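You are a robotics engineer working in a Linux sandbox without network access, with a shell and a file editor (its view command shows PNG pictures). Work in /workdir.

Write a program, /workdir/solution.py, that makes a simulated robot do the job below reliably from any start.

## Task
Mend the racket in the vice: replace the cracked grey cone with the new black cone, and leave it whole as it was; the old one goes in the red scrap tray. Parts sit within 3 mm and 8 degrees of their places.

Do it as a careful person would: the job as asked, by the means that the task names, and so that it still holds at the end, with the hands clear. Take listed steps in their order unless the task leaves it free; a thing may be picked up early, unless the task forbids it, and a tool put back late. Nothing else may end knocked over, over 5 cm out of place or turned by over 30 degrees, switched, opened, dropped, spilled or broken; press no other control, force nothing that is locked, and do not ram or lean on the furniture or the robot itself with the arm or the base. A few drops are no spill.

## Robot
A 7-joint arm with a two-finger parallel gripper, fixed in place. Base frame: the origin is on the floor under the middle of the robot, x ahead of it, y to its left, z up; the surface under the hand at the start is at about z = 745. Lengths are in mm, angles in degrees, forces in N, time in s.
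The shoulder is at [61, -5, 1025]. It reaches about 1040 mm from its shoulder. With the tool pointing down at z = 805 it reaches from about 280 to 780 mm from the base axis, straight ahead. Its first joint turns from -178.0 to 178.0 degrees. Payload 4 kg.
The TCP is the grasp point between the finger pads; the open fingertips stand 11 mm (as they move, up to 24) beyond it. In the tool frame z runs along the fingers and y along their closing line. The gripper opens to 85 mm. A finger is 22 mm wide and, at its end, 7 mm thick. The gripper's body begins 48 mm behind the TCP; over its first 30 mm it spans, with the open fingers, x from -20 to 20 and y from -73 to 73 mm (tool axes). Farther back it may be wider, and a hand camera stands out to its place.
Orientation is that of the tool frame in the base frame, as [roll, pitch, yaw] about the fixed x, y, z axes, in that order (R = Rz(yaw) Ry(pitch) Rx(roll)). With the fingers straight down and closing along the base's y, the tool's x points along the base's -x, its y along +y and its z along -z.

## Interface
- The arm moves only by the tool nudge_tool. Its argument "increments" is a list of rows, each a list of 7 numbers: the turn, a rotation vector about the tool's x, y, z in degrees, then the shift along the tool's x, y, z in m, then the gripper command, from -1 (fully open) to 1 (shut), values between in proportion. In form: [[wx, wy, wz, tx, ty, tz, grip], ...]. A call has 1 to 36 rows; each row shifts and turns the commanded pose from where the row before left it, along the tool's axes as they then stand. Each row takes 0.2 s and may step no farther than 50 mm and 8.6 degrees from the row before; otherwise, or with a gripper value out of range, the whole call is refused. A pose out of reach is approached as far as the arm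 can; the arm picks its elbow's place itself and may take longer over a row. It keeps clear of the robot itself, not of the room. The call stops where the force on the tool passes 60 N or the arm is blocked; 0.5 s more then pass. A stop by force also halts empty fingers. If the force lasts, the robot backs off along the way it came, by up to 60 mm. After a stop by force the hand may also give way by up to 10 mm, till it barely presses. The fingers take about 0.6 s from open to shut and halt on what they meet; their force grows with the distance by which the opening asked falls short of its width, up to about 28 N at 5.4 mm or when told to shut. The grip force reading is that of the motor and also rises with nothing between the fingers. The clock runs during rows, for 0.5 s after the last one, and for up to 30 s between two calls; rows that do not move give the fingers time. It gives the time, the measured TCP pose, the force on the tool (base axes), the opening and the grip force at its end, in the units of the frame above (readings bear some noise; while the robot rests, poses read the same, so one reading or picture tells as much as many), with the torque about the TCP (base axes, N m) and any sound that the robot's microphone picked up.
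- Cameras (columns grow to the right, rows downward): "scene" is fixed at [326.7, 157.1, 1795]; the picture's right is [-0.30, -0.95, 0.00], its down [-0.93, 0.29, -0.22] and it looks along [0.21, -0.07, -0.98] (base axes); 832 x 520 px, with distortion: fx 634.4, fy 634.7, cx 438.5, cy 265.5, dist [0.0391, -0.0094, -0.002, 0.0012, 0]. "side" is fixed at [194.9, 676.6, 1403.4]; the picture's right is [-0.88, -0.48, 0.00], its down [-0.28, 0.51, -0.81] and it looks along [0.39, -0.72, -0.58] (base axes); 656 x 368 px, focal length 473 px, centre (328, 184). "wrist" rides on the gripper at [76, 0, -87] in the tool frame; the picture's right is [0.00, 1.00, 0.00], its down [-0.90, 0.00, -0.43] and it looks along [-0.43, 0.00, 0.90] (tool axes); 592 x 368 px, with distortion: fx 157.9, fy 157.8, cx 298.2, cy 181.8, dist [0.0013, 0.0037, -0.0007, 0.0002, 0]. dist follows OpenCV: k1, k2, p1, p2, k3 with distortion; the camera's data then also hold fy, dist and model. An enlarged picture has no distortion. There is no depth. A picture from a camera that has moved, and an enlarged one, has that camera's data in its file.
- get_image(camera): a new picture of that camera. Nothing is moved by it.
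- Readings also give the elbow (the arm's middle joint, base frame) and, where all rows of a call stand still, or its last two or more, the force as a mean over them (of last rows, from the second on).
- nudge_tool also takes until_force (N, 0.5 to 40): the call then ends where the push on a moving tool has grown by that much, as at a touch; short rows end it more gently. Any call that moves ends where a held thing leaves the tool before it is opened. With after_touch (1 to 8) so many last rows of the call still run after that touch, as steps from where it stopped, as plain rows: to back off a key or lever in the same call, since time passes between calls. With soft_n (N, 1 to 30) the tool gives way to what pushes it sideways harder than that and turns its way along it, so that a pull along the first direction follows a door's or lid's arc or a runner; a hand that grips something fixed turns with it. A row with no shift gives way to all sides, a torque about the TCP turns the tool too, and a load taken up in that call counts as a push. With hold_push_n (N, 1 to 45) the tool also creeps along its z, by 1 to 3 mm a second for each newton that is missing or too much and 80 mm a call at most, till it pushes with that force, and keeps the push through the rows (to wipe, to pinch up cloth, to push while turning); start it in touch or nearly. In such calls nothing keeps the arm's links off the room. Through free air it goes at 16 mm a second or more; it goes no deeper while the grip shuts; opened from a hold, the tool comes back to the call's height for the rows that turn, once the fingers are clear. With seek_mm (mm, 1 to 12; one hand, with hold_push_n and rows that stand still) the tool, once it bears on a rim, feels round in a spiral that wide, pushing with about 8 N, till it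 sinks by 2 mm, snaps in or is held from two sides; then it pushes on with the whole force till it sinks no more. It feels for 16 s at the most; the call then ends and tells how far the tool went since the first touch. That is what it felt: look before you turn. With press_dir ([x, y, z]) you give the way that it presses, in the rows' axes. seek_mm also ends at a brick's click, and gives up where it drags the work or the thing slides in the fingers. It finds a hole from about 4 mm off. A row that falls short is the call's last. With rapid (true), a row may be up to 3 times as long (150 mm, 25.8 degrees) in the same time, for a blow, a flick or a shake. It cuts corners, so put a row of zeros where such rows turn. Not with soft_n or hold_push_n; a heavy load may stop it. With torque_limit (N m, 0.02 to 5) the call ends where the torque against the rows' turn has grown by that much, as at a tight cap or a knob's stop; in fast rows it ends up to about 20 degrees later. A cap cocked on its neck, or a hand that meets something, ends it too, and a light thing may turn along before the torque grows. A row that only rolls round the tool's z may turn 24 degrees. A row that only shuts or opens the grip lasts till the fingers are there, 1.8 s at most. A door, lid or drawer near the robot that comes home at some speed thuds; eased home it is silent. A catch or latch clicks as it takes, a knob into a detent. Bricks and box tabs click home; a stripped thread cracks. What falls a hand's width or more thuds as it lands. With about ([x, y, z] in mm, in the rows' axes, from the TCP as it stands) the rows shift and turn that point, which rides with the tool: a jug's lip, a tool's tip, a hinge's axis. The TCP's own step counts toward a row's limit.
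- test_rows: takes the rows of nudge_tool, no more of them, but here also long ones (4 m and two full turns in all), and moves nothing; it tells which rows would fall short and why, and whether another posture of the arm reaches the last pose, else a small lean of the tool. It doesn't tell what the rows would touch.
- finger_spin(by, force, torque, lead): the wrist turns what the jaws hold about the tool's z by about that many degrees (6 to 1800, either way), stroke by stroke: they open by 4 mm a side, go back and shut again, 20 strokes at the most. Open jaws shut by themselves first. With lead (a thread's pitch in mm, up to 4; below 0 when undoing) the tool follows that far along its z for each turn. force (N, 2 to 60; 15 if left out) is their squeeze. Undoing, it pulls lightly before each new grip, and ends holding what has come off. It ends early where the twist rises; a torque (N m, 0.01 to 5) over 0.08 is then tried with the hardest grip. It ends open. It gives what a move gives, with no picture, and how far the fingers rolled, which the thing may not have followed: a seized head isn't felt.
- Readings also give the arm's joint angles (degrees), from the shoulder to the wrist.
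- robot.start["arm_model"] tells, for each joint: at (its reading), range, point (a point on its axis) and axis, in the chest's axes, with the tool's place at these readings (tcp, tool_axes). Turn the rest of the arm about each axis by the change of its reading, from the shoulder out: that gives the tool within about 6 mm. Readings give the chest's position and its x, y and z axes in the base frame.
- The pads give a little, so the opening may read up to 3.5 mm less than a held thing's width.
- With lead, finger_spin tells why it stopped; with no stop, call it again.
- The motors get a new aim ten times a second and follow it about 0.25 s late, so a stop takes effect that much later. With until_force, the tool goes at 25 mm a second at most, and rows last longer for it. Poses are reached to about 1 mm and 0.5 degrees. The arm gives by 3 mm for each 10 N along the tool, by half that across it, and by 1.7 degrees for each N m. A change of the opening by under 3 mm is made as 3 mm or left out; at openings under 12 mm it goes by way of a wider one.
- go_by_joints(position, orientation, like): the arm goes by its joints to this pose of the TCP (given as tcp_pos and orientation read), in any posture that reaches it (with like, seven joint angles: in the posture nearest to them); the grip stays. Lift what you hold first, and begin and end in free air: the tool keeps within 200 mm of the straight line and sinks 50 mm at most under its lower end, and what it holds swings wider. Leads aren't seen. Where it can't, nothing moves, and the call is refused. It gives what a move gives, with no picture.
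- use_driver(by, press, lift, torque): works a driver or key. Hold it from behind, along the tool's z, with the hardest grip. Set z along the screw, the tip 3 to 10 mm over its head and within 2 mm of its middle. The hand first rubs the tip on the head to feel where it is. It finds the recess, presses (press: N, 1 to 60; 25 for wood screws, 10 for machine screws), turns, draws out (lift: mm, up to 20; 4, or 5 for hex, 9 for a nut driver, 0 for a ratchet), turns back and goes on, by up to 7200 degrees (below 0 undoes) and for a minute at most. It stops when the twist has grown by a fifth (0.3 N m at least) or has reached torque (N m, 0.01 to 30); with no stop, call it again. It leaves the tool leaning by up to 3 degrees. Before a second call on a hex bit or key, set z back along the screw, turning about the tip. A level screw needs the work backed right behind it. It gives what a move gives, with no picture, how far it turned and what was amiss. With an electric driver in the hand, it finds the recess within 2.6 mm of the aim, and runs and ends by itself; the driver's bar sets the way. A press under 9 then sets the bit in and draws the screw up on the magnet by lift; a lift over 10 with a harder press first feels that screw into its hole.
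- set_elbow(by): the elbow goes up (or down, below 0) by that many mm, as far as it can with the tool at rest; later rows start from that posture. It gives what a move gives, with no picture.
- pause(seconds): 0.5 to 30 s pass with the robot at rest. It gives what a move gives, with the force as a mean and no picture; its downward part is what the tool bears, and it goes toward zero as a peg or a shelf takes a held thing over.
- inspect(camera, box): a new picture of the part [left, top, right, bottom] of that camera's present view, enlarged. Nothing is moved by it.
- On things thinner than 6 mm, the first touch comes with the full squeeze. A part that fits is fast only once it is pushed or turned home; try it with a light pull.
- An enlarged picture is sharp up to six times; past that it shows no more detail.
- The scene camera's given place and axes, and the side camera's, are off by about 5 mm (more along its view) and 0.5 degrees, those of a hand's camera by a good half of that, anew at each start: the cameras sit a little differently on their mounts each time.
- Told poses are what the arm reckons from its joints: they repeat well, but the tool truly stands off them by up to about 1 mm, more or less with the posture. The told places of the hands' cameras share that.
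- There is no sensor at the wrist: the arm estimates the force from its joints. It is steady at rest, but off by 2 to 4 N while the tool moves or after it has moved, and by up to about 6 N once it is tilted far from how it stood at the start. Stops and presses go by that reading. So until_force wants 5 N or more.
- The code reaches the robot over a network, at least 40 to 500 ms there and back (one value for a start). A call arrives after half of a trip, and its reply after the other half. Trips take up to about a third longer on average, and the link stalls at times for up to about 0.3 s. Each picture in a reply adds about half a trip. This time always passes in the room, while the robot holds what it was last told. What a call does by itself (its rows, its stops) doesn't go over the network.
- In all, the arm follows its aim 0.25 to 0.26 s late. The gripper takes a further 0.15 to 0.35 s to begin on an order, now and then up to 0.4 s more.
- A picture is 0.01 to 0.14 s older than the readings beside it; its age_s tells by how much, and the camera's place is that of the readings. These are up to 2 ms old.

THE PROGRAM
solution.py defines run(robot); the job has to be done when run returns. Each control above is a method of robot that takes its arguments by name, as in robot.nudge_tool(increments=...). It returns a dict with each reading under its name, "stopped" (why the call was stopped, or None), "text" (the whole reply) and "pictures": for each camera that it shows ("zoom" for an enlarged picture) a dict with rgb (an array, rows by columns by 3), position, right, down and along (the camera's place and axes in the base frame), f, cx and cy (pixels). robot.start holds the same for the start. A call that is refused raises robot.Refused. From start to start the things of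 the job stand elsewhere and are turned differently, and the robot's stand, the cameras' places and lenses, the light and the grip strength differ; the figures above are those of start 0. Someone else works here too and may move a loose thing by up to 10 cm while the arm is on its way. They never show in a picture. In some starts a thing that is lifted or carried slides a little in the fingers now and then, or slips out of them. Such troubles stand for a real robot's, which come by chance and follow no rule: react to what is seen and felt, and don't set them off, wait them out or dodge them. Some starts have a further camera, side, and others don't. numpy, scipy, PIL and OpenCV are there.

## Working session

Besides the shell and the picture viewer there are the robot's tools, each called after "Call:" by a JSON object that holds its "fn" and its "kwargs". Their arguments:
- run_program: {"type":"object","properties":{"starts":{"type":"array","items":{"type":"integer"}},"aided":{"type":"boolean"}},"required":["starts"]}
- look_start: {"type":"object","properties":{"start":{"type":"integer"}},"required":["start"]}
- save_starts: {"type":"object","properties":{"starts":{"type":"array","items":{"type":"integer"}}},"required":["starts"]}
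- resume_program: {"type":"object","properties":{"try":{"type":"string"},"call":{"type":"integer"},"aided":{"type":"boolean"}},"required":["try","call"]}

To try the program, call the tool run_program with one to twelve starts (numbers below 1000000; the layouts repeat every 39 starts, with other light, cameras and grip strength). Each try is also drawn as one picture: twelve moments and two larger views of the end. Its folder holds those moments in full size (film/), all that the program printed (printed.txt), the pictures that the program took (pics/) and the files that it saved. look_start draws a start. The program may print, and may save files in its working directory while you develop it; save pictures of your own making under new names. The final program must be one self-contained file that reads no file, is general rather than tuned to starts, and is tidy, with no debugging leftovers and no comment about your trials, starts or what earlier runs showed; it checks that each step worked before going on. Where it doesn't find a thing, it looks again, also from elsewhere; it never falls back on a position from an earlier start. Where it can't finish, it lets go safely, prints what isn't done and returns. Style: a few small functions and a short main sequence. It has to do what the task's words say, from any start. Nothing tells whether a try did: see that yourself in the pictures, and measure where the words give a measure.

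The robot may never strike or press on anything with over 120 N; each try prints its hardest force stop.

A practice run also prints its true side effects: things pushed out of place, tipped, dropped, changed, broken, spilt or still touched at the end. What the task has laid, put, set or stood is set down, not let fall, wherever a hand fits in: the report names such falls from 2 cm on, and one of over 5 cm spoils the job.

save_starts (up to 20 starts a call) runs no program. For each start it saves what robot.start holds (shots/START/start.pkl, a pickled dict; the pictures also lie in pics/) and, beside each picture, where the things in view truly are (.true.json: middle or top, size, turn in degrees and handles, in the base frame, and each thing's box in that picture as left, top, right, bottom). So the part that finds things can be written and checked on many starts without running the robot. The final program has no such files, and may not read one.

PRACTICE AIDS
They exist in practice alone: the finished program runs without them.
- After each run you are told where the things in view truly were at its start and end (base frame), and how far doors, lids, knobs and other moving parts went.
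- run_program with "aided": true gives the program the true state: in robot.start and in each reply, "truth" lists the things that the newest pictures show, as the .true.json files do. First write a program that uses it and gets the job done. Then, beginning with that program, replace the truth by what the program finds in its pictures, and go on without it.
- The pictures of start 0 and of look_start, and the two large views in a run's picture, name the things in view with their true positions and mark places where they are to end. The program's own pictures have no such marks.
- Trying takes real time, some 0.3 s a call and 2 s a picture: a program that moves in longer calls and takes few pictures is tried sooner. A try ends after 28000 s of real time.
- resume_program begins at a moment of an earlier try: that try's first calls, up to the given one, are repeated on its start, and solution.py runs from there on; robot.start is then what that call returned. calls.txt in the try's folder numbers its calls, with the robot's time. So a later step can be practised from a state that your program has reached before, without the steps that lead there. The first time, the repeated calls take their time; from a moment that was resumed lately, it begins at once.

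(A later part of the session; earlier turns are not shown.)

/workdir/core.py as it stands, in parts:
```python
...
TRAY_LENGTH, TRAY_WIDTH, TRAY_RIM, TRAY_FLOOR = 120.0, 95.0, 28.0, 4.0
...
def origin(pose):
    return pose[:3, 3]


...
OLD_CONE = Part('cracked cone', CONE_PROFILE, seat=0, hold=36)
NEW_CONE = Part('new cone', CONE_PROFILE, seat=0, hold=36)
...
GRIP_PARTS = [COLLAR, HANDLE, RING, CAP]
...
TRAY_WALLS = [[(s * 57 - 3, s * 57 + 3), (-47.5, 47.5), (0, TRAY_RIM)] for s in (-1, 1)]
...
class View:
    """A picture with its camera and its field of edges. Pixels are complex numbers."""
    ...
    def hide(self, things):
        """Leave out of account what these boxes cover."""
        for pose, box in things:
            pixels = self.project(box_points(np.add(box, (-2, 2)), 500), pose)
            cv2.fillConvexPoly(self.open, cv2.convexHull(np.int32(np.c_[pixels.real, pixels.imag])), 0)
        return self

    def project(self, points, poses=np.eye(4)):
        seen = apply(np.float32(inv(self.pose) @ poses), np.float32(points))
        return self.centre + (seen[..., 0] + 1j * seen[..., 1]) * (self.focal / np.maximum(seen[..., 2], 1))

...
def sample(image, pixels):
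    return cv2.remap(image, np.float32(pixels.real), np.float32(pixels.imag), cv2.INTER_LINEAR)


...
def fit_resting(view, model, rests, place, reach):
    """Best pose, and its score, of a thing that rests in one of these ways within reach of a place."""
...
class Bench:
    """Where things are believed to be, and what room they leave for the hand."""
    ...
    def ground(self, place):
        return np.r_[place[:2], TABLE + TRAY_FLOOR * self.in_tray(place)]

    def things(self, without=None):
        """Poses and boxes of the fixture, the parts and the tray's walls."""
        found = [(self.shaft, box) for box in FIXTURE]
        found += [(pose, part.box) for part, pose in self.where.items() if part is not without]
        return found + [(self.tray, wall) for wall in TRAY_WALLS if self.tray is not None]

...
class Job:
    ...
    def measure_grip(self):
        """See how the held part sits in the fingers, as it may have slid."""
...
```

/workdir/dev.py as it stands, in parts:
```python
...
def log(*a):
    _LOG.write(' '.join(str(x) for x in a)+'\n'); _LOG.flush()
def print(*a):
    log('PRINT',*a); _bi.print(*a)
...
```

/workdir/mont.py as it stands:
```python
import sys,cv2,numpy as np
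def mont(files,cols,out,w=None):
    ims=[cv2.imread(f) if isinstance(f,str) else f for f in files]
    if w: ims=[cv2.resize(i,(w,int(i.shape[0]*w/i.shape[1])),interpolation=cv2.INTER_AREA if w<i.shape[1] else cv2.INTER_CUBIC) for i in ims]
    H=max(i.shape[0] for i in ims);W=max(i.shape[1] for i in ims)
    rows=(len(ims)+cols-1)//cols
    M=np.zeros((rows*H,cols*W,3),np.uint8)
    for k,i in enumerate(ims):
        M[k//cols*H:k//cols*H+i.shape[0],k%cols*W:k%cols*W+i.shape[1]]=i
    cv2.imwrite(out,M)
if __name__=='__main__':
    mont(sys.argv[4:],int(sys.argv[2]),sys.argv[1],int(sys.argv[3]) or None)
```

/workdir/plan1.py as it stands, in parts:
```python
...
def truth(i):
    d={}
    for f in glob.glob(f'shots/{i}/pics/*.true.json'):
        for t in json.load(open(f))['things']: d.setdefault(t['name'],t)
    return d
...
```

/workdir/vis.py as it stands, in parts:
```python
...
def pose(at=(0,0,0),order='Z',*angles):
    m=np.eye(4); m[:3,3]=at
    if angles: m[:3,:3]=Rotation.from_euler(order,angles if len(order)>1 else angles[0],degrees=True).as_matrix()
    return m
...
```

```bash
cd /workdir; grep -v " mv travel" runs/011_start89/log.txt | cut -c1-200 | head -150
```

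```text
== find_racket cpu 0
  jaws 85 -> 85.3 gf=0.1 F=[0.1, 0.0, -0.1]
  look 001_survey
  look 002_calibrate
  fit calibrate<find_racket<_persist [566.3 227.8 955.5] h=-90.5 p=0.2 score=0.72 d=[ 0.6  1.4 -1.5]
  look 003_view_racket
  look 004_view_racket
  look 005_view_racket
  fit find_racket<_persist<run     [695.8 -39.7 803.4] h=90.0 p=0.0 score=0.28 d=[ 5.5  2.1 -1.1]
  fit find_racket<_persist<run     [695.7 -39.8 803.7] h=90.0 p=0.0 score=0.28 d=[-0.1  0.   0.3]
== find_tray cpu 2
  look 006_survey
  look 007_see_tray
  rest see_tray<find_tray<_persist  [678.1 132.2 745. ] h=68.1 p=0.0 score=0.39
== locate new cone cpu 2
  look 008_survey
  look 009_see_part
  rest see_part<locate<_persist     [ 463.5 -546.2  757.5] h=-2.6 p=0.0 score=0.07
  look 010_see_part
  rest see_part<locate<_persist     [533.3 -62.3 757.5] h=57.0 p=0.0 score=0.46
  look 011_see_part
  rest see_part<confirm<locate      [532.9 -61.9 757.5] h=56.9 p=0.0 score=0.45
== park butt cap cpu 3
  jaws 46 -> 46.1 gf=0.0 F=[-1.2, -1.1, -0.5]
  mv descend<pick<draw_off        t=39 c=[696.  169.3 814.7 -90.   14.9  -0.1] e=[ 0.1  0.6 -0.5] F=[-1.1, -0.1, 2.6] op=46.1 j6,7=[66.3, -84.6]  
  jaws 0 -> 30.0 gf=34.9 F=[-1.2, -0.1, 2.3]
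  mv draw_off<park<_persist       t=43 c=[696.2 179.  815.6 -90.1  15.   -0.1] e=[0.3 0.3 0.4] F=[-1.1, -1.1, 0.9] op=30.0 j6,7=[66.4, -85.6]  ['heard: pop']
  mv draw_off<park<_persist       t=44 c=[695.8 195.2 815.2 -90.   14.9  -0.1] e=[-0.2  0.5 -0. ] F=[-1.5, -1.4, 1.7] op=30.0 j6,7=[66.4, -87.2]  
  look 012_measure_grip
  fit measure_grip<draw_off<park   [696.  185.5 804.7] h=90.0 p=-0.5 score=0.33 d=[-0.7 -0.2  1.1]
  spot lay<park<_persist            [561.  212.8 760. ] h=90.0 p=0.0 room=33.0
  mv descend<lay<park             t=49 c=[560.8 222.3 770.5 -89.9  15.6   0.1] e=[ 0.  -0.1  1. ] F=[-2.2, -1.6, 2.6] op=30.0 j6,7=[41.7, -79.9]  
  jaws 46 -> 46.1 gf=0.1 F=[-1.8, -1.6, 1.8]
  mv release<lay<park             t=52 c=[560.9 222.9 815.2 -89.9  15.6   0.1] e=[0.1 0.5 0.5] F=[-1.4, -1.1, -0.5] op=46.1 j6,7=[47.0, -82.9]  
  look 013_see_part
  rest see_part<confirm<locate      [560.9 212.6 760. ] h=89.5 p=0.0 score=0.47
== park balance ring cpu 4
  jaws 40 -> 40.0 gf=0.0 F=[-1.1, -1.1, -0.6]
  mv descend<pick<draw_off        t=60 c=[696.  159.8 818.6 -90.1  15.    0. ] e=[ 0.1 -0.1 -0. ] F=[-2.5, -0.8, 1.6] op=40.0 j6,7=[66.5, -83.9]  
  jaws 0 -> 23.9 gf=35.7 F=[-2.4, -0.7, 1.8]
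  mv draw_off<park<_persist       t=62 c=[696.2 176.  819.1 -90.1  15.    0. ] e=[ 0.3 -0.1  0.5] F=[-2.5, -1.5, 0.5] op=23.9 j6,7=[66.6, -85.4]  
  mv draw_off<park<_persist       t=64 c=[696.5 196.1 818.8 -90.1  15.    0. ] e=[0.5 0.  0.2] F=[-1.8, -2.9, 0.1] op=23.9 j6,7=[66.7, -87.4]  
  look 014_measure_grip
  fit measure_grip<draw_off<park   [696.6 185.1 804.4] h=89.9 p=-0.0 score=0.45 d=[-0.7 -0.1  0.5]
  spot lay<park<_persist            [596.  288.8 757. ] h=90.0 p=0.0 room=37.6
  mv descend<lay<park             t=69 c=[596.2 299.8 770.8 -90.1  15.    0. ] e=[ 0.3 -0.   0.4] F=[-1.9, -1.3, 3.7] op=23.9 j6,7=[48.3, -91.3]  
  jaws 40 -> 39.6 gf=0.0 F=[-1.2, -1.5, 2.2]
  mv release<lay<park             t=72 c=[596.  299.8 814.7 -90.1  14.9   0. ] e=[ 0.1 -0.  -0.7] F=[-1.7, -1.8, 0.7] op=39.6 j6,7=[53.1, -93.5]  
  look 015_see_part
  rest see_part<confirm<locate      [596.2 298.7 757. ] h=-90.5 p=0.0 score=0.41
== park handle cpu 5
  jaws 41 -> 39.6 gf=0.0 F=[-1.3, 0.1, 1.3]
  mv descend<pick<draw_off        t=81 c=[696.   58.4 817.6 -90.1  15.    0. ] e=[ 0.2  0.3 -0.5] F=[-0.3, 0.7, 0.9] op=39.6 j6,7=[68.0, -74.8]  
  jaws 0 -> 24.8 gf=34.4 F=[-0.4, 0.8, 1.0]
  mv draw_off<park<_persist       t=87 c=[696.1 204.5 818.4 -90.1  15.    0. ] e=[ 0.1 -0.1  0.3] F=[-1.3, -1.1, 1.2] op=24.8 j6,7=[66.8, -88.2]  
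  mv draw_off<park<_persist       t=89 c=[696.4 223.4 817.9 -90.1  14.9  -0.1] e=[ 0.4 -1.2 -0.2] F=[-3.0, -1.8, 0.1] op=24.8 j6,7=[67.2, -90.2]  
  look 016_measure_grip
  fit measure_grip<draw_off<park   [696.3 184.4 805.2] h=89.9 p=-0.2 score=0.33 d=[-0.1 -0.   1.6]
  spot lay<park<_persist            [525.8  18.8 757.5] h=90.0 p=0.0 room=27.5
  mv descend<lay<park             t=96 c=[525.9  57.2 770.8 -90.   15.1   0.1] e=[ 0.1 -0.6  1.5] F=[-1.7, -1.6, 6.0] op=24.8 j6,7=[40.0, -59.6]  
  jaws 41 -> 41.2 gf=0.1 F=[-0.6, -1.3, 1.2]
  mv release<lay<park             t=100 c=[525.8  56.7 812.8 -90.   15.2   0.1] e=[-0.  -1.1 -1.5] F=[-1.3, -1.7, 0.3] op=41.2 j6,7=[45.5, -62.8]  
  look 017_see_part
  rest see_part<confirm<locate      [526.2 147.9 757.5] h=-90.1 p=0.0 score=0.46
== park collar cpu 6
  jaws 43 -> 44.0 gf=0.0 F=[0.4, -1.9, 0.6]
  mv descend<pick<draw_off        t=109 c=[695.8  14.7 816.9 -90.   15.2   0. ] e=[ 0.   0.1 -0.1] F=[-2.2, -0.9, 0.9] op=44.0 j6,7=[69.4, -71.0]  
  jaws 0 -> 26.7 gf=34.3 F=[-2.3, -0.9, 0.9]
  mv draw_off<park<_persist       t=116 c=[696.3 173.8 818.1 -90.   15.2   0. ] e=[ 0.4 -1.3  1.1] F=[-1.6, -0.8, 1.3] op=26.7 j6,7=[66.5, -84.9]  
  mv draw_off<park<_persist       t=117 c=[695.7 194.4 817.5 -90.   15.1   0.1] e=[-0.3 -0.7  0.5] F=[-1.1, -1.7, -0.1] op=26.7 j6,7=[66.3, -86.8]  
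  look 018_measure_grip
  fit measure_grip<draw_off<park   [695.8 185.2 804.4] h=90.0 p=-0.5 score=0.36 d=[ 0.2 -0.1  0.3]
  spot lay<park<_persist            [596.1 356.8 758.5] h=90.0 p=0.0 room=40.9
  mv descend<lay<park             t=123 c=[596.6 365.4 771.5 -90.1  15.5   0.1] e=[ 0.6 -0.5  0.9] F=[-1.7, -2.6, 3.0] op=26.7 j6,7=[50.5, -98.2]  
  jaws 43 -> 42.8 gf=0.1 F=[-1.6, -2.6, 1.6]
  mv release<lay<park             t=126 c=[595.9 365.8 816.3 -90.   15.5   0.2] e=[-0.1 -0.1  0.7] F=[-0.7, -1.2, -1.2] op=42.8 j6,7=[55.1, -100.3]  
  look 019_see_part
  rest see_part<confirm<locate      [596.  355.5 758.5] h=89.4 p=0.0 score=0.51
== scrap cracked cone cpu 6
  spot room_there<roomiest<take     [635.9 130.3 761.5] h=-18.0 p=0.0 room=0.9
  spot room_there<roomiest<take     [686.1 113.4 761.5] h=162.0 p=0.0 room=3.8
  jaws 41 -> 42.8 gf=0.0 F=[-1.8, -0.9, -0.5]
  mv descend<pick<draw_off        t=141 c=[695.2  -4.7 815.8 -90.1   0.2  -0.3] e=[-0.6 -0.9 -0.2] F=[-1.6, -0.6, 2.6] op=42.8 j6,7=[67.2, -79.1]  
  jaws 0 -> 24.8 gf=34.8 F=[-1.6, -1.0, 2.9]
  mv draw_off<take<scrap          t=147 c=[695.4 201.7 816.8 -90.   -0.1   0. ] e=[-0.6  0.   0.8] F=[0.2, -1.9, 4.0] op=24.8 j6,7=[72.9, -98.7]  
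  mv draw_off<take<scrap          t=149 c=[695.6 221.7 816.2 -90.1   0.1  -0.1] e=[-0.4  0.   0.2] F=[-2.0, -0.9, 0.2] op=24.8 j6,7=[74.2, -100.7]  
  look 020_measure_grip
  fit measure_grip<draw_off<take   [695.7 185.7 804.5] h=89.9 p=-1.1 score=0.27 d=[ 0.  -0.2  0.8]
  look 021_see_tray
  rest see_tray<check_tray<scrap    [677.7 131.7 745. ] h=68.0 p=0.0 score=0.38
  spot lay<scrap<_persist           [685.7 112.9 761.5] h=162.0 p=0.0 room=4.2
  mv descend<lay<scrap            t=162 c=[651.8 123.8 774.3 -18.2   1.   -0.1] e=[ 0.1 -0.   1.5] F=[-1.2, 0.3, 3.0] op=24.8 j6,7=[57.0, -26.5]  
  jaws 41 -> 40.7 gf=0.0 F=[-1.6, -0.2, 1.8]
  mv release<lay<scrap            t=165 c=[651.9 123.4 817.9 -18.2   1.   -0.1] e=[ 0.2 -0.4 -0.1] F=[-1.8, -1.1, -0.7] op=40.7 j6,7=[62.0, -26.7]  
  look 022_see_tray
  rest see_tray<check_tray<scrap    [677.6 131.9 745. ] h=68.1 p=0.0 score=0.45
  look 023_see_part
  rest see_part<confirm<locate      [648.  132.3 749. ] h=12.2 p=90.0 score=0.11
  look 024_survey
  look 025_see_part
  rest see_part<locate<scrap        [ 444.1 -555.7  757.5] h=-35.8 p=0.0 score=0.06
  look 026_see_part
  rest see_part<locate<scrap        [686.1 112.1 761.5] h=161.4 p=0.0 score=0.42
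  look 027_see_part
  rest see_part<locate<scrap        [708.9  18.6 757.5] h=-89.6 p=0.0 score=0.07
  look 028_see_part
  rest see_part<confirm<locate      [653.4 118.6 761.5] h=74.6 p=0.0 score=0.18
  look 029_survey
  look 030_see_part
  rest see_part<locate<scrap        [686.8 111.4 761.5] h=161.7 p=0.0 score=0.51
  look 031_see_part
  rest see_part<locate<scrap        [ 507.2 -565.3  757.5] h=179.9 p=0.0 score=0.13
  look 032_see_part
  rest see_part<locate<scrap        [707.   -2.7 745. ] h=8.2 p=90.0 score=0.12
  look 033_see_part
  rest see_part<confirm<locate      [629.9 132.2 761.5] h=-18.3 p=0.0 score=0.12
  look 034_survey
  look 035_see_part
  rest see_part<locate<scrap        [685.2 111.5 761.5] h=161.4 p=0.0 score=0.43
  look 036_see_part
  rest see_part<locate<scrap        [710.3 -43.6 745. ] h=-2.6 p=90.0 score=0.09
  look 037_see_part
  rest see_part<confirm<locate      [659.4 103.7 749. ] h=43.5 p=90.0 score=0.13
  look 038_survey
  look 039_see_part
  rest see_part<locate<scrap        [705.7  15.6 757.5] h=-89.7 p=0.0 score=0.08
  look 040_survey
  look 041_see_part
  rest see_part<locate<scrap        [685.3 112.7 761.5] h=161.5 p=0.0 score=0.42
  look 042_see_part
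  rest see_part<confirm<locate      [652.9 118.6 761.5] h=-106.3 p=0.0 score=0.18
PRINT scrap: the cracked cone was not found
  jaws 57 -> 56.8 gf=0.1 F=[-1.4, -2.6, 3.2]
  mv release<let_go<_persist      t=219 c=[655.4 123.1 894.1 -18.5  14.9   0.1] e=[0.6 0.2 0. ] F=[-1.8, -1.2, -1.6] op=56.8 j6,7=[96.7, -23.3]  
  look 043_see_part
  rest see_part<confirm<locate      [660.1 103.6 749. ] h=45.7 p=90.0 score=0.13
  look 044_survey
  look 045_see_part
  rest see_part<locate<scrap        [ 468.6 -545.5  757.5] h=-2.8 p=0.0 score=0.07
  look 046_see_part
  rest see_part<locate<scrap        [686.3 112.1 761.5] h=161.5 p=0.0 score=0.41
  look 047_see_part
  rest see_part<locate<scrap        [704.6 -28.  745. ] h=10.6 p=90.0 score=0.07
  look 048_see_part
  rest see_part<confirm<locate      [648.8 106.6 794. ] h=44.4 p=-90.0 score=0.14
  look 049_survey
  look 050_see_part
  rest see_part<locate<scrap        [ 511.  -565.4  757.5] h=179.7 p=0.0 score=0.13
  look 051_see_part
  rest see_part<locate<scrap        [686.7 111.4 761.5] h=161.5 p=0.0 score=0.50
```

View /workdir/runs/011_start89/film.png

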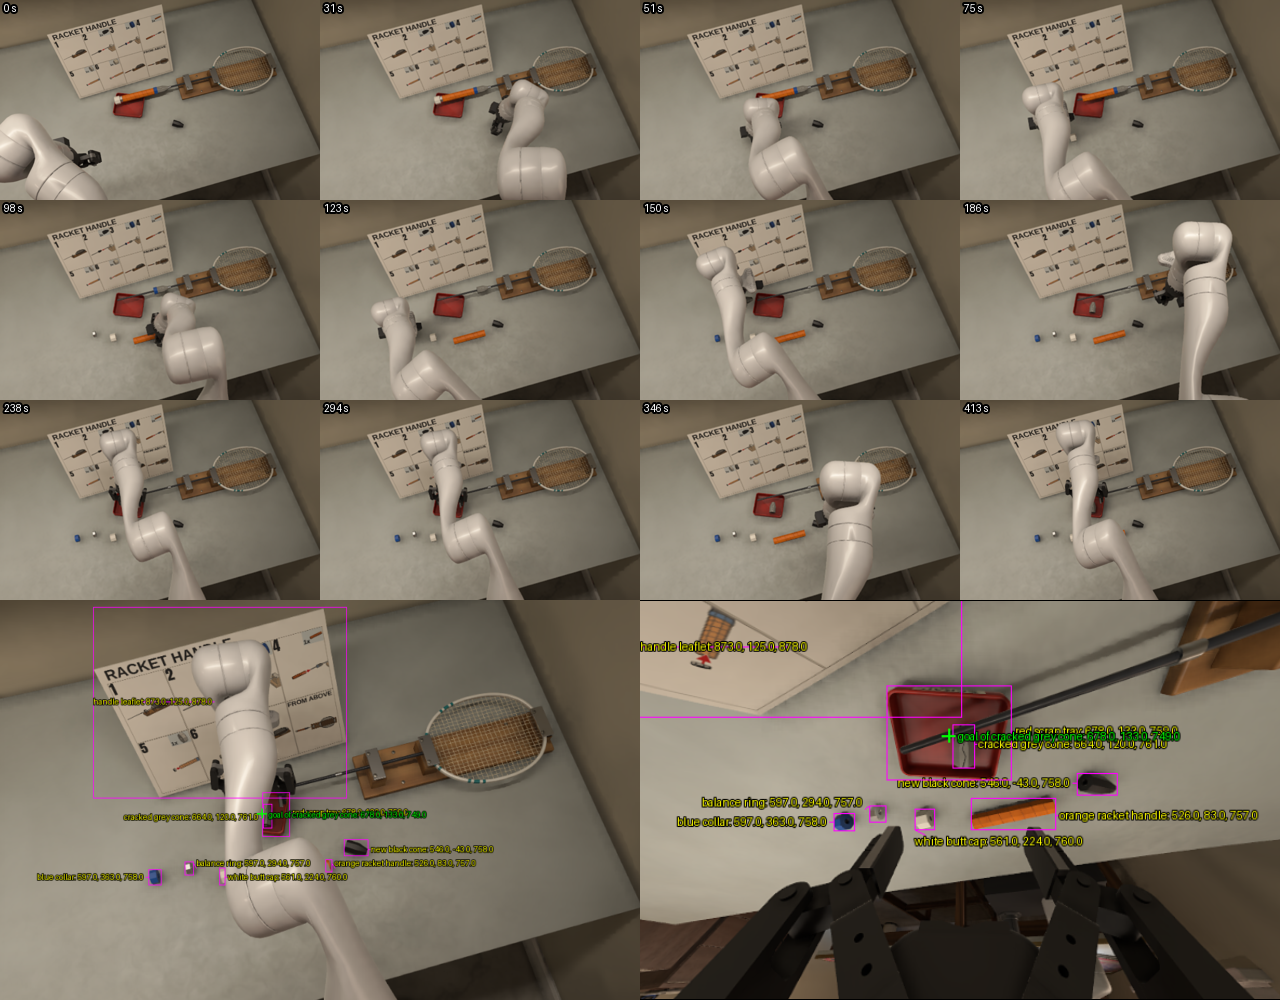

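```bash
cd /workdir; python3 mont.py v/m.png 2 592 runs/011_start89/{022_see_tray,023_see_part,028_see_part,030_see_part}.png; grep -A3 "022_see_tray" runs/011_start89/log.txt | cut -c1-200; grep -h "rest see_part<confirm<locate" runs/011_*/log.txt | awk '{print $NF}' | sort | head -40 | tr '\n' ' '; for d in runs/011_*; do echo $d $(grep -A40 "== scrap" $d/log.txt | grep "rest see_part" | head -3 | awk '{print $NF}') ; done
```

```text
  look 022_see_tray
  rest see_tray<check_tray<scrap    [677.6 131.9 745. ] h=68.1 p=0.0 score=0.45
  mv travel<hover<confirm         t=174 c=[655.5 123.2 849.1 -18.   15.   -0.1] e=[0.4 0.3 0. ] F=[-2.2, 0.0, 1.8] op=40.7 j6,7=[90.6, -23.9]  
  look 023_see_part
score=0.02 score=0.11 score=0.12 score=0.13 score=0.13 score=0.14 score=0.14 score=0.15 score=0.15 score=0.15 score=0.16 score=0.16 score=0.16 score=0.16 score=0.17 score=0.17 score=0.17 score=0.17 score=0.18 score=0.18 score=0.18 score=0.18 score=0.18 score=0.19 score=0.19 score=0.20 score=0.22 score=0.25 score=0.33 score=0.34 score=0.36 score=0.36 score=0.36 score=0.38 score=0.38 score=0.39 score=0.39 score=0.40 score=0.40 score=0.40 runs/011_start105 score=0.25 score=0.42
runs/011_start107 score=0.38 score=0.45
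runs/011_start108 score=0.47 score=0.45
runs/011_start109 score=0.39 score=0.45
runs/011_start110 score=0.40 score=0.44
runs/011_start81 score=0.34 score=0.40
runs/011_start83 score=0.42 score=0.50
runs/011_start84 score=0.33 score=0.45
runs/011_start85 score=0.36 score=0.41
runs/011_start89 score=0.11 score=0.06 score=0.42
runs/011_start91 score=0.43 score=0.45
runs/011_start95 score=0.40 score=0.44
```

View /workdir/v/m.png

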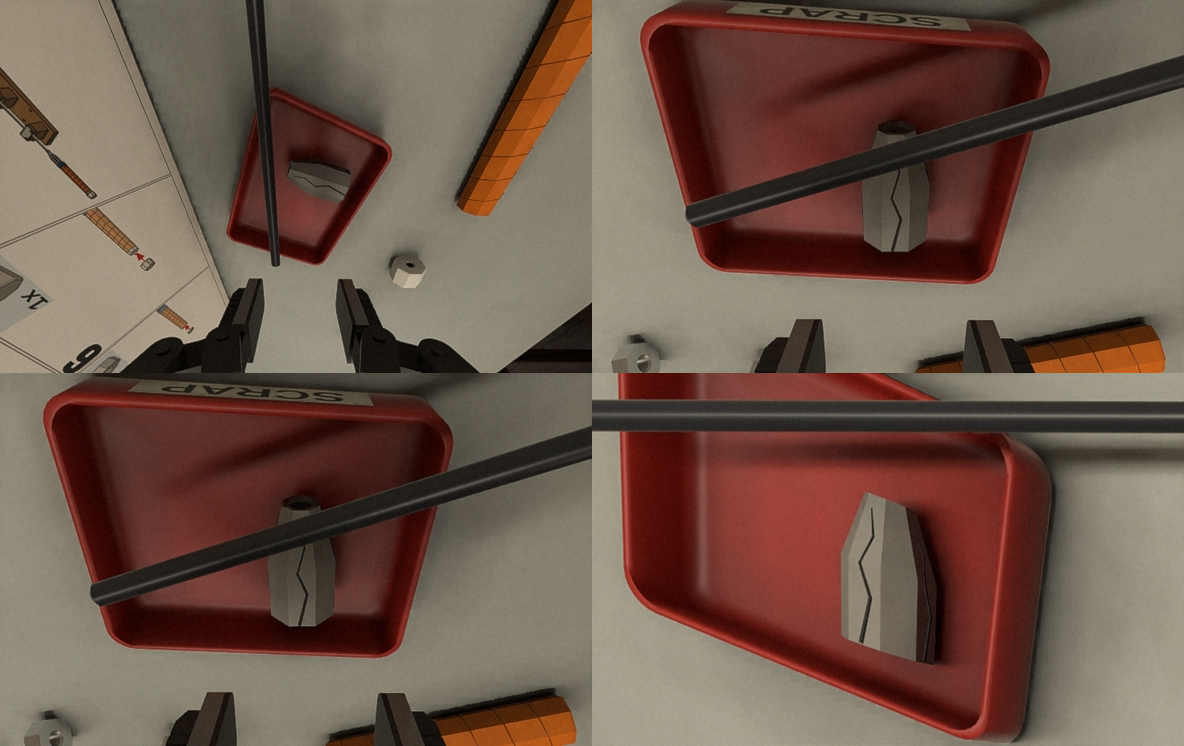

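```bash
cd /workdir; cat > stat1.py <<'E'
import re,glob,sys,numpy as np
from plan1 import truth
np.set_printoptions(precision=1,suppress=True,linewidth=200)
for d in sorted(glob.glob('runs/'+sys.argv[1]+'_*')):
    st=int(d.split('start')[1]); T=truth(st%39); L=open(d+'/log.txt').read()
    out=[]
    for sec in L.split('== ')[1:]:
        head=sec.split('\n')[0]
        r=[(np.array(m[0].split(),float),float(m[1]),float(m[2])) for m in re.findall(r'rest see_part<confirm\S*\s+\[([^\]]*)\] h=(\S+) p=\S+ score=(\S+)',sec)]
        if 'new cone' in head and r:
            p,h,s=r[0]; c=p[:2]+22.5*np.array([np.cos(np.radians(h)),np.sin(np.radians(h))]); out.append(c-T['new black cone']['centre'][:2])
    sl=[(np.array(m[1].split(),float),float(m[0])) for m in re.findall(r'fit measure_grip.*p=(\S+) score=\S+ d=\[([^\]]*)\]',L)]
    print(st,np.array(out).ravel(),'max slide',max(abs(s[0]).max() for s in sl),'max pitch',max(abs(s[1]) for s in sl),'enter',L.count('mv enter'),'prints',L.count('PRINT')-1,'heard',set(re.findall(r'heard: ([^\']*)',L)))
E
python3 stat1.py 010; python3 stat1.py 011
```

```text
40 [-0.7  0.6 -0.8  0.6] max slide 2.2 max pitch 1.3 enter 15 prints 0 heard {'pop', 'snap'}
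43 [238.1 179.    0.8  -0.1] max slide 1.4 max pitch 0.6 enter 15 prints 0 heard {'pop', 'snap'}
48 [ 0.6 -1.3  0.4 -1.4] max slide 1.7 max pitch 0.7 enter 15 prints 0 heard {'pop', 'snap'}
49 [ 1.  -0.5  0.9 -0.6] max slide 3.2 max pitch 4.3 enter 15 prints 0 heard {'pop', 'snap'}
50 [-0.8 -0.9 -0.9 -0.9] max slide 1.4 max pitch 1.0 enter 15 prints 0 heard {'pop', 'snap'}
54 [-0.5 -0.3 -0.1  0.1] max slide 1.3 max pitch 0.7 enter 15 prints 0 heard {'pop', 'snap'}
58 [0.5 0.1 0.2 0.2] max slide 1.5 max pitch 0.8 enter 15 prints 0 heard {'pop', 'snap'}
59 [0.  1.9 0.3 1.6] max slide 1.9 max pitch 0.6 enter 15 prints 0 heard {'pop', 'snap'}
63 [-0.4  0.1 -0.1 -0.3] max slide 1.6 max pitch 0.7 enter 15 prints 0 heard {'pop', 'snap'}
69 [0.  0.5] max slide 1.9 max pitch 0.7 enter 0 prints 5 heard {'pop'}
70 [-0.2  0.8 -0.1  0.7] max slide 1.6 max pitch 0.8 enter 15 prints 2 heard {'pop', 'snap'}
72 [-0.7  1.3 -0.4  1.3] max slide 1.1 max pitch 0.7 enter 15 prints 1 heard {'pop', 'snap'}
105 [ 0.2 -0.3  0.2 -0.6] max slide 1.8 max pitch 0.8 enter 15 prints 0 heard {'snap', 'pop'}
107 [-0.3 -0.5 -0.6 -0.6] max slide 1.5 max pitch 1.1 enter 15 prints 0 heard {'snap', 'pop'}
108 [-0.  -0.7  0.3 -0.8] max slide 2.0 max pitch 1.5 enter 15 prints 0 heard {'snap', 'pop'}
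109 [ 0.8 -0.6  0.9 -0.7] max slide 3.1 max pitch 1.4 enter 15 prints 0 heard {'snap', 'pop'}
110 [ 0.6 -0.2  0.6 -0.2] max slide 0.9 max pitch 1.3 enter 15 prints 0 heard {'snap', 'pop'}
81 [-0.4  0.2 -0.2  0.3] max slide 3.4 max pitch 5.4 enter 15 prints 0 heard {'snap', 'pop'}
83 [-0.7 -1.2 -0.7 -1.5] max slide 2.3 max pitch 3.4 enter 15 prints 0 heard {'snap', 'pop'}
84 [ 0.2 -0.3  0.2 -0.4] max slide 1.2 max pitch 1.2 enter 15 prints 0 heard {'snap', 'pop'}
85 [ 0.5 -1.   0.7 -0.9] max slide 2.6 max pitch 1.3 enter 15 prints 0 heard {'snap', 'pop'}
89 [-0.8 -0.1] max slide 1.6 max pitch 1.1 enter 0 prints 5 heard {'pop'}
91 [192.7 182.9  -0.1   0.3] max slide 1.4 max pitch 1.7 enter 15 prints 0 heard {'snap', 'pop'}
95 [ 0.  -0.6  0.1 -0.3] max slide 1.5 max pitch 0.7 enter 15 prints 0 heard {'snap', 'pop'}
```

```bash
cd /workdir; cat > off4.py <<'E'
from core import *
import pickle,glob,time
from mont import mont
np.set_printoptions(precision=1,suppress=True,linewidth=200)
PARTS={p.name:p for p in [OLD_CONE,NEW_CONE]+GRIP_PARTS}
def load(f):
    f=glob.glob(f+'*.pkl')[0]
    s=pickle.load(open(f,'rb')); s['pic']['rgb']=cv2.imread(f[:-4]+'.png')[...,::-1]
    v=View(s['pic'],s['err']); b=Bench(); b.shaft,b.tray=s['shaft'],s['tray']; b.where={PARTS[k]:m for k,m in s['where'].items()}
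    return v,b,s
def draw(v,items=()):
    im=v.rgb[...,::-1].copy(); im[v.open==0]=im[v.open==0]*.5+np.array([100,0,0]); im=im.astype(np.uint8)
    for model,m,c in items:
        for p in v.project(model[0],m): cv2.circle(im,(int(p.real),int(p.imag)),0,c,-1)
    return im
if __name__=='__main__':
    ims=[]
    v,b,s=load('runs/011_start89/023'); v.hide(b.things(OLD_CONE)); ims.append(draw(v,[(OLD_CONE.outline,b.where[OLD_CONE],(0,255,0))]))
    for d in ('011_start91','010_start43'):
        L=open(f'runs/{d}/log.txt').read().split('== ')[3]; print('\n'.join(l[:120] for l in L.split('\n') if ' mv ' not in l))
    for f in ('runs/011_start91/008','runs/011_start91/009','runs/011_start91/010','runs/010_start43/008','runs/010_start43/009'):
        v,b,s=load(f); v.hide(b.things(NEW_CONE)); ims.append(draw(v))
    mont(ims,2,'v/m.png',592)
E
python3 off4.py
```

```text
locate new cone cpu 2
  look 008_survey
  look 009_see_part
  rest see_part<locate<_persist     [ 479.2 -515.3  757.5] h=-176.9 p=0.0 score=0.11
  look 010_see_part
  rest see_part<locate<_persist     [566.8  58.9 757.5] h=0.3 p=0.0 score=0.13
  look 011_see_part
  rest see_part<locate<_persist     [566.5 145.2 761.5] h=-0.1 p=0.0 score=0.16
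  look 012_see_part
  rest see_part<locate<_persist     [566.4  94.9 757.5] h=0.7 p=0.0 score=0.30
  look 013_see_part
  rest see_part<confirm<locate      [571.5  91.8 757.5] h=110.2 p=0.0 score=0.02
  look 014_survey
  look 015_see_part
  rest see_part<locate<_persist     [ 433.  -490.2  757.5] h=22.7 p=0.0 score=0.13
  look 016_see_part
  rest see_part<locate<_persist     [ 530.6 -124.   757.5] h=-94.5 p=0.0 score=0.03
  look 017_see_part
  rest see_part<locate<_persist     [ 746.5 -487.9  757.5] h=157.9 p=0.0 score=0.19
  look 018_see_part
  rest see_part<locate<_persist     [369.3 -93.4 757.5] h=95.3 p=0.0 score=0.37
  look 019_see_part
  rest see_part<confirm<locate      [372.8 -92.2 757.5] h=95.4 p=0.0 score=0.47

locate new cone cpu 2
  look 008_survey
  look 009_see_part
  rest see_part<locate<_persist     [ 480.5 -366.2  757.5] h=-179.9 p=0.0 score=0.18
  look 010_see_part
  rest see_part<locate<_persist     [ 705.1 -365.4  757.5] h=-0.2 p=0.0 score=0.19
  look 011_see_part
  rest see_part<locate<_persist     [570.5 232.1 757.5] h=0.6 p=0.0 score=0.35
  look 012_see_part
  rest see_part<confirm<locate      [594.8 200.5 757.5] h=86.7 p=0.0 score=0.05
  look 013_survey
  look 014_see_part
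  rest see_part<locate<_persist     [ 435.4 -353.8  757.5] h=1.5 p=0.0 score=0.16
  look 015_see_part
  rest see_part<locate<_persist     [ 758.  -353.   757.5] h=178.8 p=0.0 score=0.18
  look 016_see_part
  rest see_part<locate<_persist     [614.9 200.  757.5] h=177.4 p=0.0 score=0.14
  look 017_see_part
  rest see_part<locate<_persist     [352.7  19.8 757.5] h=75.8 p=0.0 score=0.33
  look 018_see_part
  rest see_part<confirm<locate      [353.1  22.1 757.5] h=76.1 p=0.0 score=0.44
```

View /workdir/v/m.png

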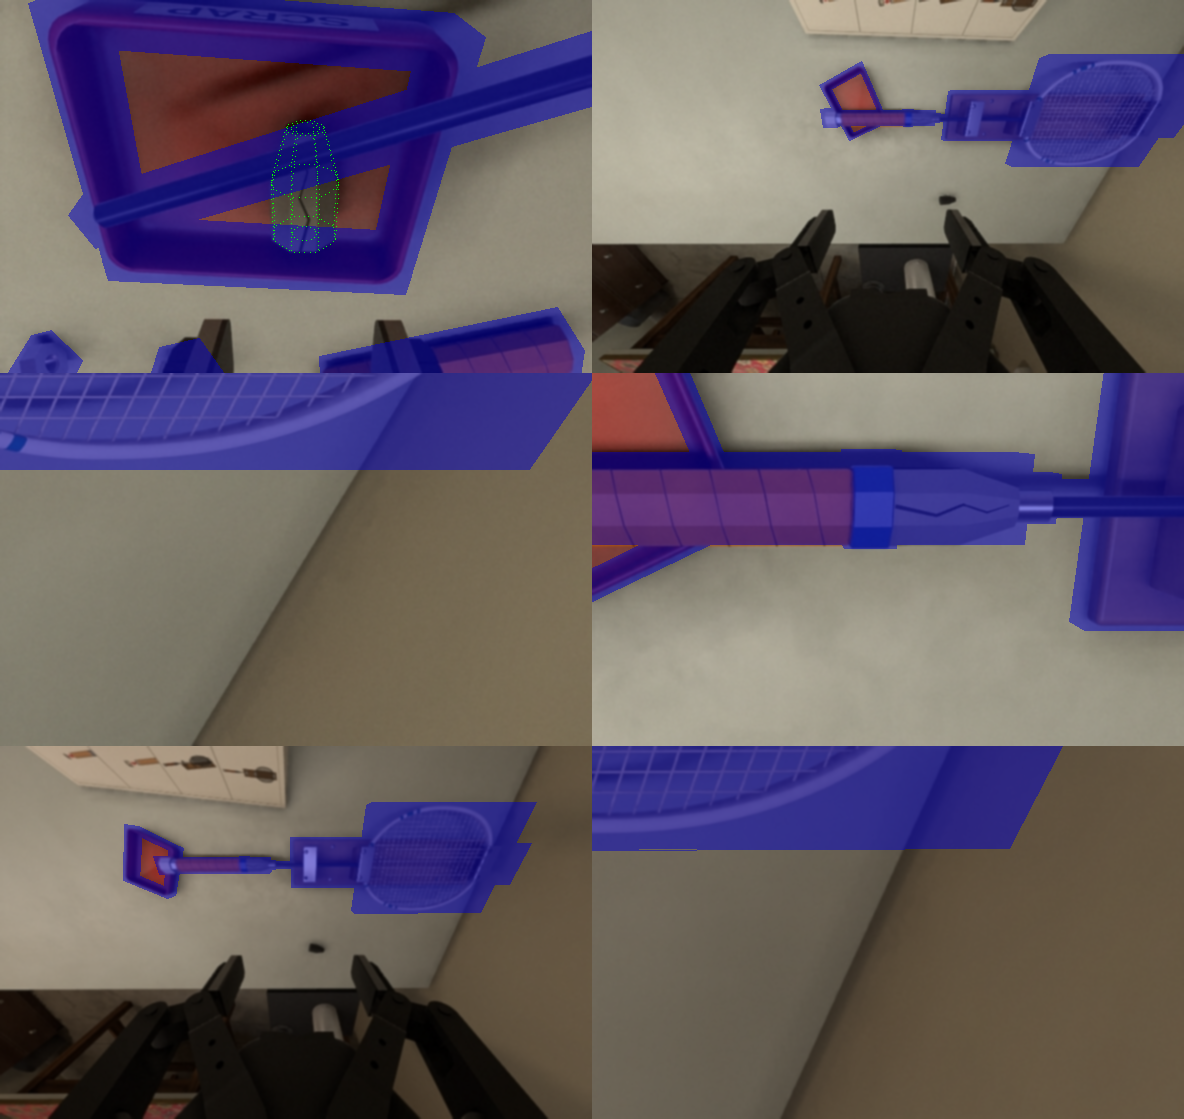

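```bash
cd /workdir; nproc; cat > off5.py <<'E'
from off4 import *
from plan1 import truth
import re,sys
from multiprocessing import Pool
cv2.setNumThreads(1)
def balanced(v,model,pose):
    edges=v.edges([1]); poses=pose[None]
    points, ways, *normals = model
    pixels = v.project(points, poses)
    way = v.project(points + ways, poses) - pixels + 1e-4
    found = sample(edges, pixels).view(np.complex64)[..., 0]
    eye = np.float32(inv(poses) @ v.pose)[:, :3, 3]
    facing = np.any([eye @ normal.T > (points * normal).sum(axis=1) for normal in normals], axis=0)
    d=way/way.conj(); val=(found*d.conj()).real*facing
    share=max((facing&(found!=0)).sum()/facing.sum(),0.6)
    plain=val.sum()/facing.sum()/share
    bal=(val.sum()-abs((val*d).sum()))/(facing.sum()-abs((facing*d).sum()))/share
    return float(plain),float(bal)
RIMS=[[w[0],w[1],(TRAY_RIM-2,TRAY_RIM)] for w in TRAY_WALLS]
def things(b,part):
    return [(p,RIMS[TRAY_WALLS.index(x)] if x in TRAY_WALLS else x) for p,x in b.things(part)]
def job(a):
    f,name,kind=a; P=PARTS[name]; v,b,s=load(f); place=s['args'][0]; out=[]
    v.hide(things(b,P)); m,sc=fit_resting(v,P.outline,P.rests,b.ground(place),18+P.length/6)
    mid=origin(m@P.middle); T=truth(int(f.split('start')[1].split('/')[0])%39)
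    true=np.array(T['new black cone']['centre']) if P is NEW_CONE else origin(b.where[P]@P.middle) if kind=='confirm' else None
    if true is not None: out.append((f,name,kind,bool(norm((mid-true)[:2])<8),*balanced(v,P.outline,m)))
    if P is OLD_CONE and kind=='confirm':   # other parts on the empty rest of this picture
        rng=np.random.default_rng(1)
        for Q in [NEW_CONE]+GRIP_PARTS:
            v,b,s=load(f); v.hide(things(b,None))
            for k in range(2):
                pl=place+np.r_[rng.uniform(-50,50,2),0]
                m,sc=fit_resting(v,Q.outline,Q.rests,b.ground(pl),18+Q.length/6); out.append((f,Q.name,'neg',False,*balanced(v,Q.outline,m)))
    return out
if __name__=='__main__':
    jobs=[]
    for d in sorted(glob.glob('runs/01[01]_*')):
        L=open(d+'/log.txt').read()
        for sec in L.split('== ')[1:]:
            name=' '.join(sec.split('\n')[0].split()[1:-2])
            found=re.findall(r'look (\d+)_see_part\n  rest see_part<(\w+)',sec)
            if name=='cracked cone': found=[x for x in found if x[1]=='confirm'][-1:] if '69' not in d else []
            for n,kind in found:
                if 'new' in name or 'mount' not in sec[:6]: jobs.append((d+'/'+n,name,kind))
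    R=[x for o in Pool().map(job,jobs) for x in o]; pickle.dump(R,open('v/R.pkl','wb'))
    for name in PARTS:
        for ok in (True,False):
            r=np.array([x[4:] for x in R if x[1]==name and x[3]==ok])
            if len(r):
                o=1 if ok else -1
                print(name,ok,len(r),'plain',np.round(np.sort(r[:,0])[::o][:5],2).tolist(),'bal',np.round(np.sort(r[:,1])[::o][:5],2).tolist(),'median',np.round(np.median(r,axis=0),2).tolist())
E
time OMP_NUM_THREADS=1 python3 off5.py
```

```text
2
cracked cone True 23 plain [0.25, 0.31, 0.32, 0.33, 0.34] bal [0.17, 0.18, 0.2, 0.21, 0.21] median [0.4, 0.26]
new cone True 70 plain [0.29, 0.33, 0.35, 0.36, 0.36] bal [0.21, 0.21, 0.22, 0.22, 0.23] median [0.44, 0.29]
new cone False 116 plain [0.46, 0.45, 0.43, 0.42, 0.41] bal [0.29, 0.28, 0.27, 0.25, 0.22] median [0.11, 0.0]
collar True 24 plain [0.43, 0.46, 0.48, 0.48, 0.49] bal [0.48, 0.48, 0.51, 0.51, 0.52] median [0.51, 0.57]
collar False 46 plain [0.15, 0.15, 0.14, 0.14, 0.13] bal [0.12, 0.09, 0.08, 0.07, 0.07] median [0.09, 0.01]
handle True 23 plain [0.41, 0.43, 0.43, 0.45, 0.45] bal [0.19, 0.2, 0.21, 0.22, 0.24] median [0.48, 0.27]
handle False 48 plain [0.25, 0.24, 0.23, 0.22, 0.21] bal [0.27, 0.26, 0.12, 0.1, 0.1] median [0.12, 0.01]
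balance ring True 24 plain [0.4, 0.4, 0.41, 0.42, 0.43] bal [0.43, 0.43, 0.43, 0.45, 0.45] median [0.46, 0.48]
balance ring False 46 plain [0.24, 0.24, 0.16, 0.14, 0.13] bal [0.13, 0.12, 0.08, 0.08, 0.05] median [0.08, 0.0]
butt cap True 24 plain [0.36, 0.38, 0.4, 0.42, 0.42] bal [0.35, 0.37, 0.39, 0.4, 0.41] median [0.45, 0.44]
butt cap False 46 plain [0.18, 0.15, 0.11, 0.11, 0.1] bal [0.14, 0.1, 0.1, 0.09, 0.09] median [0.07, 0.01]
real	1m31.393s
user	2m55.689s
sys	0m0.723s
```

```bash
cd /workdir; cat > t6.py <<'E'
from off5 import *
R=pickle.load(open('v/R.pkl','rb'))
F=sorted([x for x in R if not x[3]],key=lambda x:-x[5])[:14]
for x in F: print(x)
ims=[]
for f,name,kind,*_ in F[:8]:
    if kind=='neg': continue
    P=PARTS[name]; v,b,s=load(f); v.hide(things(b,P)); m,sc=fit_resting(v,P.outline,P.rests,b.ground(s['args'][0]),18+P.length/6)
    ims.append(draw(v,[(P.outline,m,(0,255,0))])); print(origin(m@P.middle))
mont(ims,3,'v/m.png',480)
E
python3 t6.py
```

```text
('runs/011_start85/026', 'new cone', 'confirm', False, 0.4455838547539465, 0.28858888731185595)
('runs/010_start43/037', 'new cone', 'confirm', False, 0.4582056261829494, 0.27576543563673117)
('runs/011_start91/031', 'handle', 'neg', False, 0.126460941266814, 0.2720528652205926)
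('runs/010_start72/032', 'new cone', 'confirm', False, 0.4336085761945272, 0.27092279945301806)
('runs/011_start109/023', 'handle', 'neg', False, 0.0895396164197962, 0.2604500184664351)
('runs/011_start83/026', 'new cone', 'confirm', False, 0.4051887276246376, 0.2538275516739984)
('runs/011_start105/031', 'new cone', 'confirm', False, 0.4157349104733811, 0.2235356077285889)
('runs/010_start54/032', 'new cone', 'confirm', False, 0.3875131115470965, 0.21021920986287115)
('runs/010_start48/030', 'new cone', 'confirm', False, 0.4096097651216173, 0.20710304515977154)
('runs/010_start40/024', 'new cone', 'neg', False, 0.12263045944533982, 0.1374781357161113)
('runs/011_start91/031', 'new cone', 'neg', False, 0.1295477480501742, 0.1350333166477093)
('runs/010_start48/023', 'butt cap', 'neg', False, 0.14927121602236954, 0.1350270898454268)
('runs/010_start59/024', 'balance ring', 'neg', False, 0.14436456633777153, 0.1276368667429793)
('runs/010_start48/023', 'collar', 'neg', False, 0.14173920296098544, 0.12439900868272523)
[476.6 478.1 757.5]
[357.3 458.6 757.5]
[456.1 260.3 757.5]
[496.1 415.2 757.5]
[392.9 373.6 757.5]
[525.3 328.6 757.5]
```

View /workdir/v/m.png

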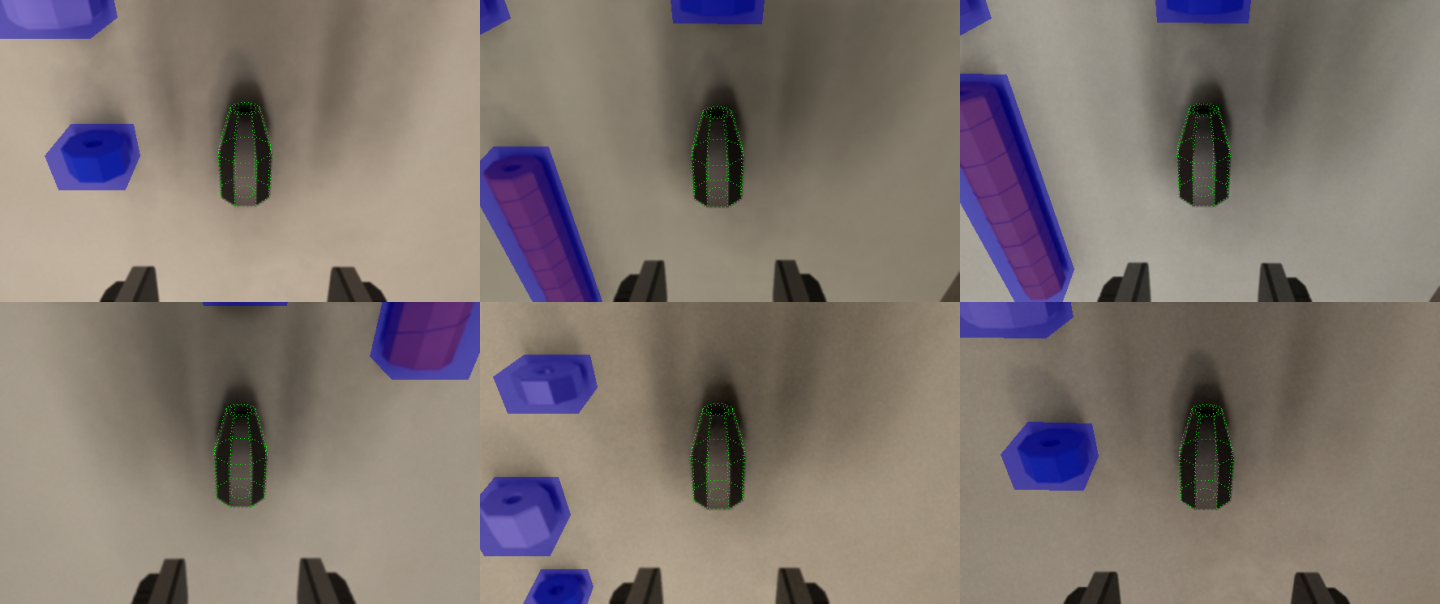

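```bash
cd /workdir; cat > t6.py <<'E'
import pickle,numpy as np
R=pickle.load(open('v/R.pkl','rb'))
R=[(x[0],x[1],x[2],x[3] or (x[2]=='confirm' and x[4]>0.35),x[4],x[5]) for x in R]
for k in (1,1.3,1.5,2,3):
    t=sorted((round(min(x[4],k*x[5]),2),x[1][:4]) for x in R if x[3])[:6]; f=sorted(((round(min(x[4],k*x[5]),2),x[1][:4]) for x in R if not x[3]),reverse=True)[:6]
    print(k,t,'\n   ',f)
E
python3 t6.py; grep -h -A3 "== mount new" runs/01[01]_*/log.txt >/dev/null; for d in runs/011_start{85,83,105} runs/010_start{43,72,54,48}; do echo $d; grep -A12 "== mount new" $d/log.txt | grep "spot\|rest" | cut -c1-130 | head -4; done; ls runs/011_start85/*measure* | tail -1
```

```text
1 [(0.17, 'crac'), (0.18, 'crac'), (0.19, 'hand'), (0.2, 'crac'), (0.2, 'hand'), (0.21, 'crac')] 
    [(0.14, 'butt'), (0.13, 'new '), (0.13, 'hand'), (0.13, 'bala'), (0.12, 'new '), (0.12, 'coll')]
1.3 [(0.22, 'crac'), (0.23, 'crac'), (0.24, 'hand'), (0.25, 'crac'), (0.26, 'hand'), (0.27, 'crac')] 
    [(0.15, 'butt'), (0.14, 'coll'), (0.14, 'bala'), (0.13, 'new '), (0.13, 'hand'), (0.13, 'hand')]
1.5 [(0.25, 'crac'), (0.25, 'crac'), (0.27, 'crac'), (0.28, 'hand'), (0.29, 'new '), (0.3, 'hand')] 
    [(0.15, 'hand'), (0.15, 'hand'), (0.15, 'butt'), (0.14, 'coll'), (0.14, 'bala'), (0.13, 'new ')]
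2 [(0.25, 'crac'), (0.29, 'new '), (0.31, 'crac'), (0.32, 'crac'), (0.33, 'crac'), (0.33, 'new ')] 
    [(0.17, 'hand'), (0.17, 'hand'), (0.16, 'hand'), (0.15, 'butt'), (0.14, 'coll'), (0.14, 'bala')]
3 [(0.25, 'crac'), (0.29, 'new '), (0.31, 'crac'), (0.32, 'crac'), (0.33, 'crac'), (0.33, 'new ')] 
    [(0.21, 'hand'), (0.17, 'hand'), (0.17, 'hand'), (0.16, 'bala'), (0.15, 'new '), (0.15, 'butt')]
runs/011_start85
  rest see_part<confirm<locate      [543.9   3.8 757.5] h=64.3 p=0.0 score=0.41
  spot best_roll<mount<_persist     [543.9   3.8 757.5] h=64.3 p=0.0 room=-2.4
  spot best_roll<room<roomiest      [543.9   3.8 757.5] h=64.3 p=0.0 room=-2.4
  spot room_there<room<roomiest     [546.7 281.  757.5] h=90.0 p=0.0 room=7.5
runs/011_start83
  rest see_part<confirm<locate      [ 497.7 -174.   757.5] h=72.9 p=0.0 score=0.50
  spot best_roll<mount<_persist     [ 497.7 -174.   757.5] h=72.9 p=0.0 room=-3.4
  spot best_roll<room<roomiest      [ 497.7 -174.   757.5] h=72.9 p=0.0 room=-3.4
  spot room_there<room<roomiest     [494.9 286.3 757.5] h=90.1 p=0.0 room=7.1
runs/011_start105
  rest see_part<confirm<locate      [363.4 -41.8 757.5] h=58.5 p=0.0 score=0.42
  spot best_roll<room<roomiest      [363.4 -41.8 757.5] h=58.5 p=0.0 room=44.6
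  spot room_there<room<roomiest     [426.5 351.1 757.5] h=89.9 p=0.0 room=8.5
  spot best_roll<take<mount         [363.4 -41.8 757.5] h=58.5 p=0.0 room=44.6
runs/010_start43
  rest see_part<confirm<locate      [353.4  22.1 757.5] h=76.1 p=0.0 score=0.45
  spot best_roll<room<roomiest      [353.4  22.1 757.5] h=76.1 p=0.0 room=74.0
  spot room<roomiest<take           [461.4 260.8 757.5] h=90.1 p=0.0 room=7.7
  spot best_roll<take<mount         [353.4  22.1 757.5] h=76.1 p=0.0 room=74.0
runs/010_start72
  rest see_part<confirm<locate      [626.7 -77.6 757.5] h=103.2 p=0.0 score=0.43
  spot best_roll<mount<_persist     [626.7 -77.6 757.5] h=103.2 p=0.0 room=3.8
  spot best_roll<room<roomiest      [626.7 -77.6 757.5] h=103.2 p=0.0 room=3.8
  spot room<roomiest<take           [595.8  62.2 757.5] h=89.9 p=0.0 room=6.3
runs/010_start54
  rest see_part<confirm<locate      [ 617.1 -218.4  757.5] h=93.1 p=0.0 score=0.46
  spot best_roll<mount<_persist     [ 617.1 -218.4  757.5] h=93.1 p=0.0 room=-11.5
  spot best_roll<room<roomiest      [ 617.1 -218.4  757.5] h=93.1 p=0.0 room=-11.5
  spot best_roll<room<roomiest      [ 617.1 -218.4  757.5] h=93.1 p=0.0 room=-10.1
runs/010_start48
  rest see_part<confirm<locate      [593.9  33.6 757.5] h=101.6 p=0.0 score=0.42
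  spot best_roll<mount<_persist     [593.9  33.6 757.5] h=101.6 p=0.0 room=-5.4
  spot best_roll<room<roomiest      [593.9  33.6 757.5] h=101.6 p=0.0 room=-5.4
  spot room<roomiest<take           [546.2 230.6 757.5] h=90.0 p=0.0 room=5.1
runs/011_start85/035_measure_grip.png
```

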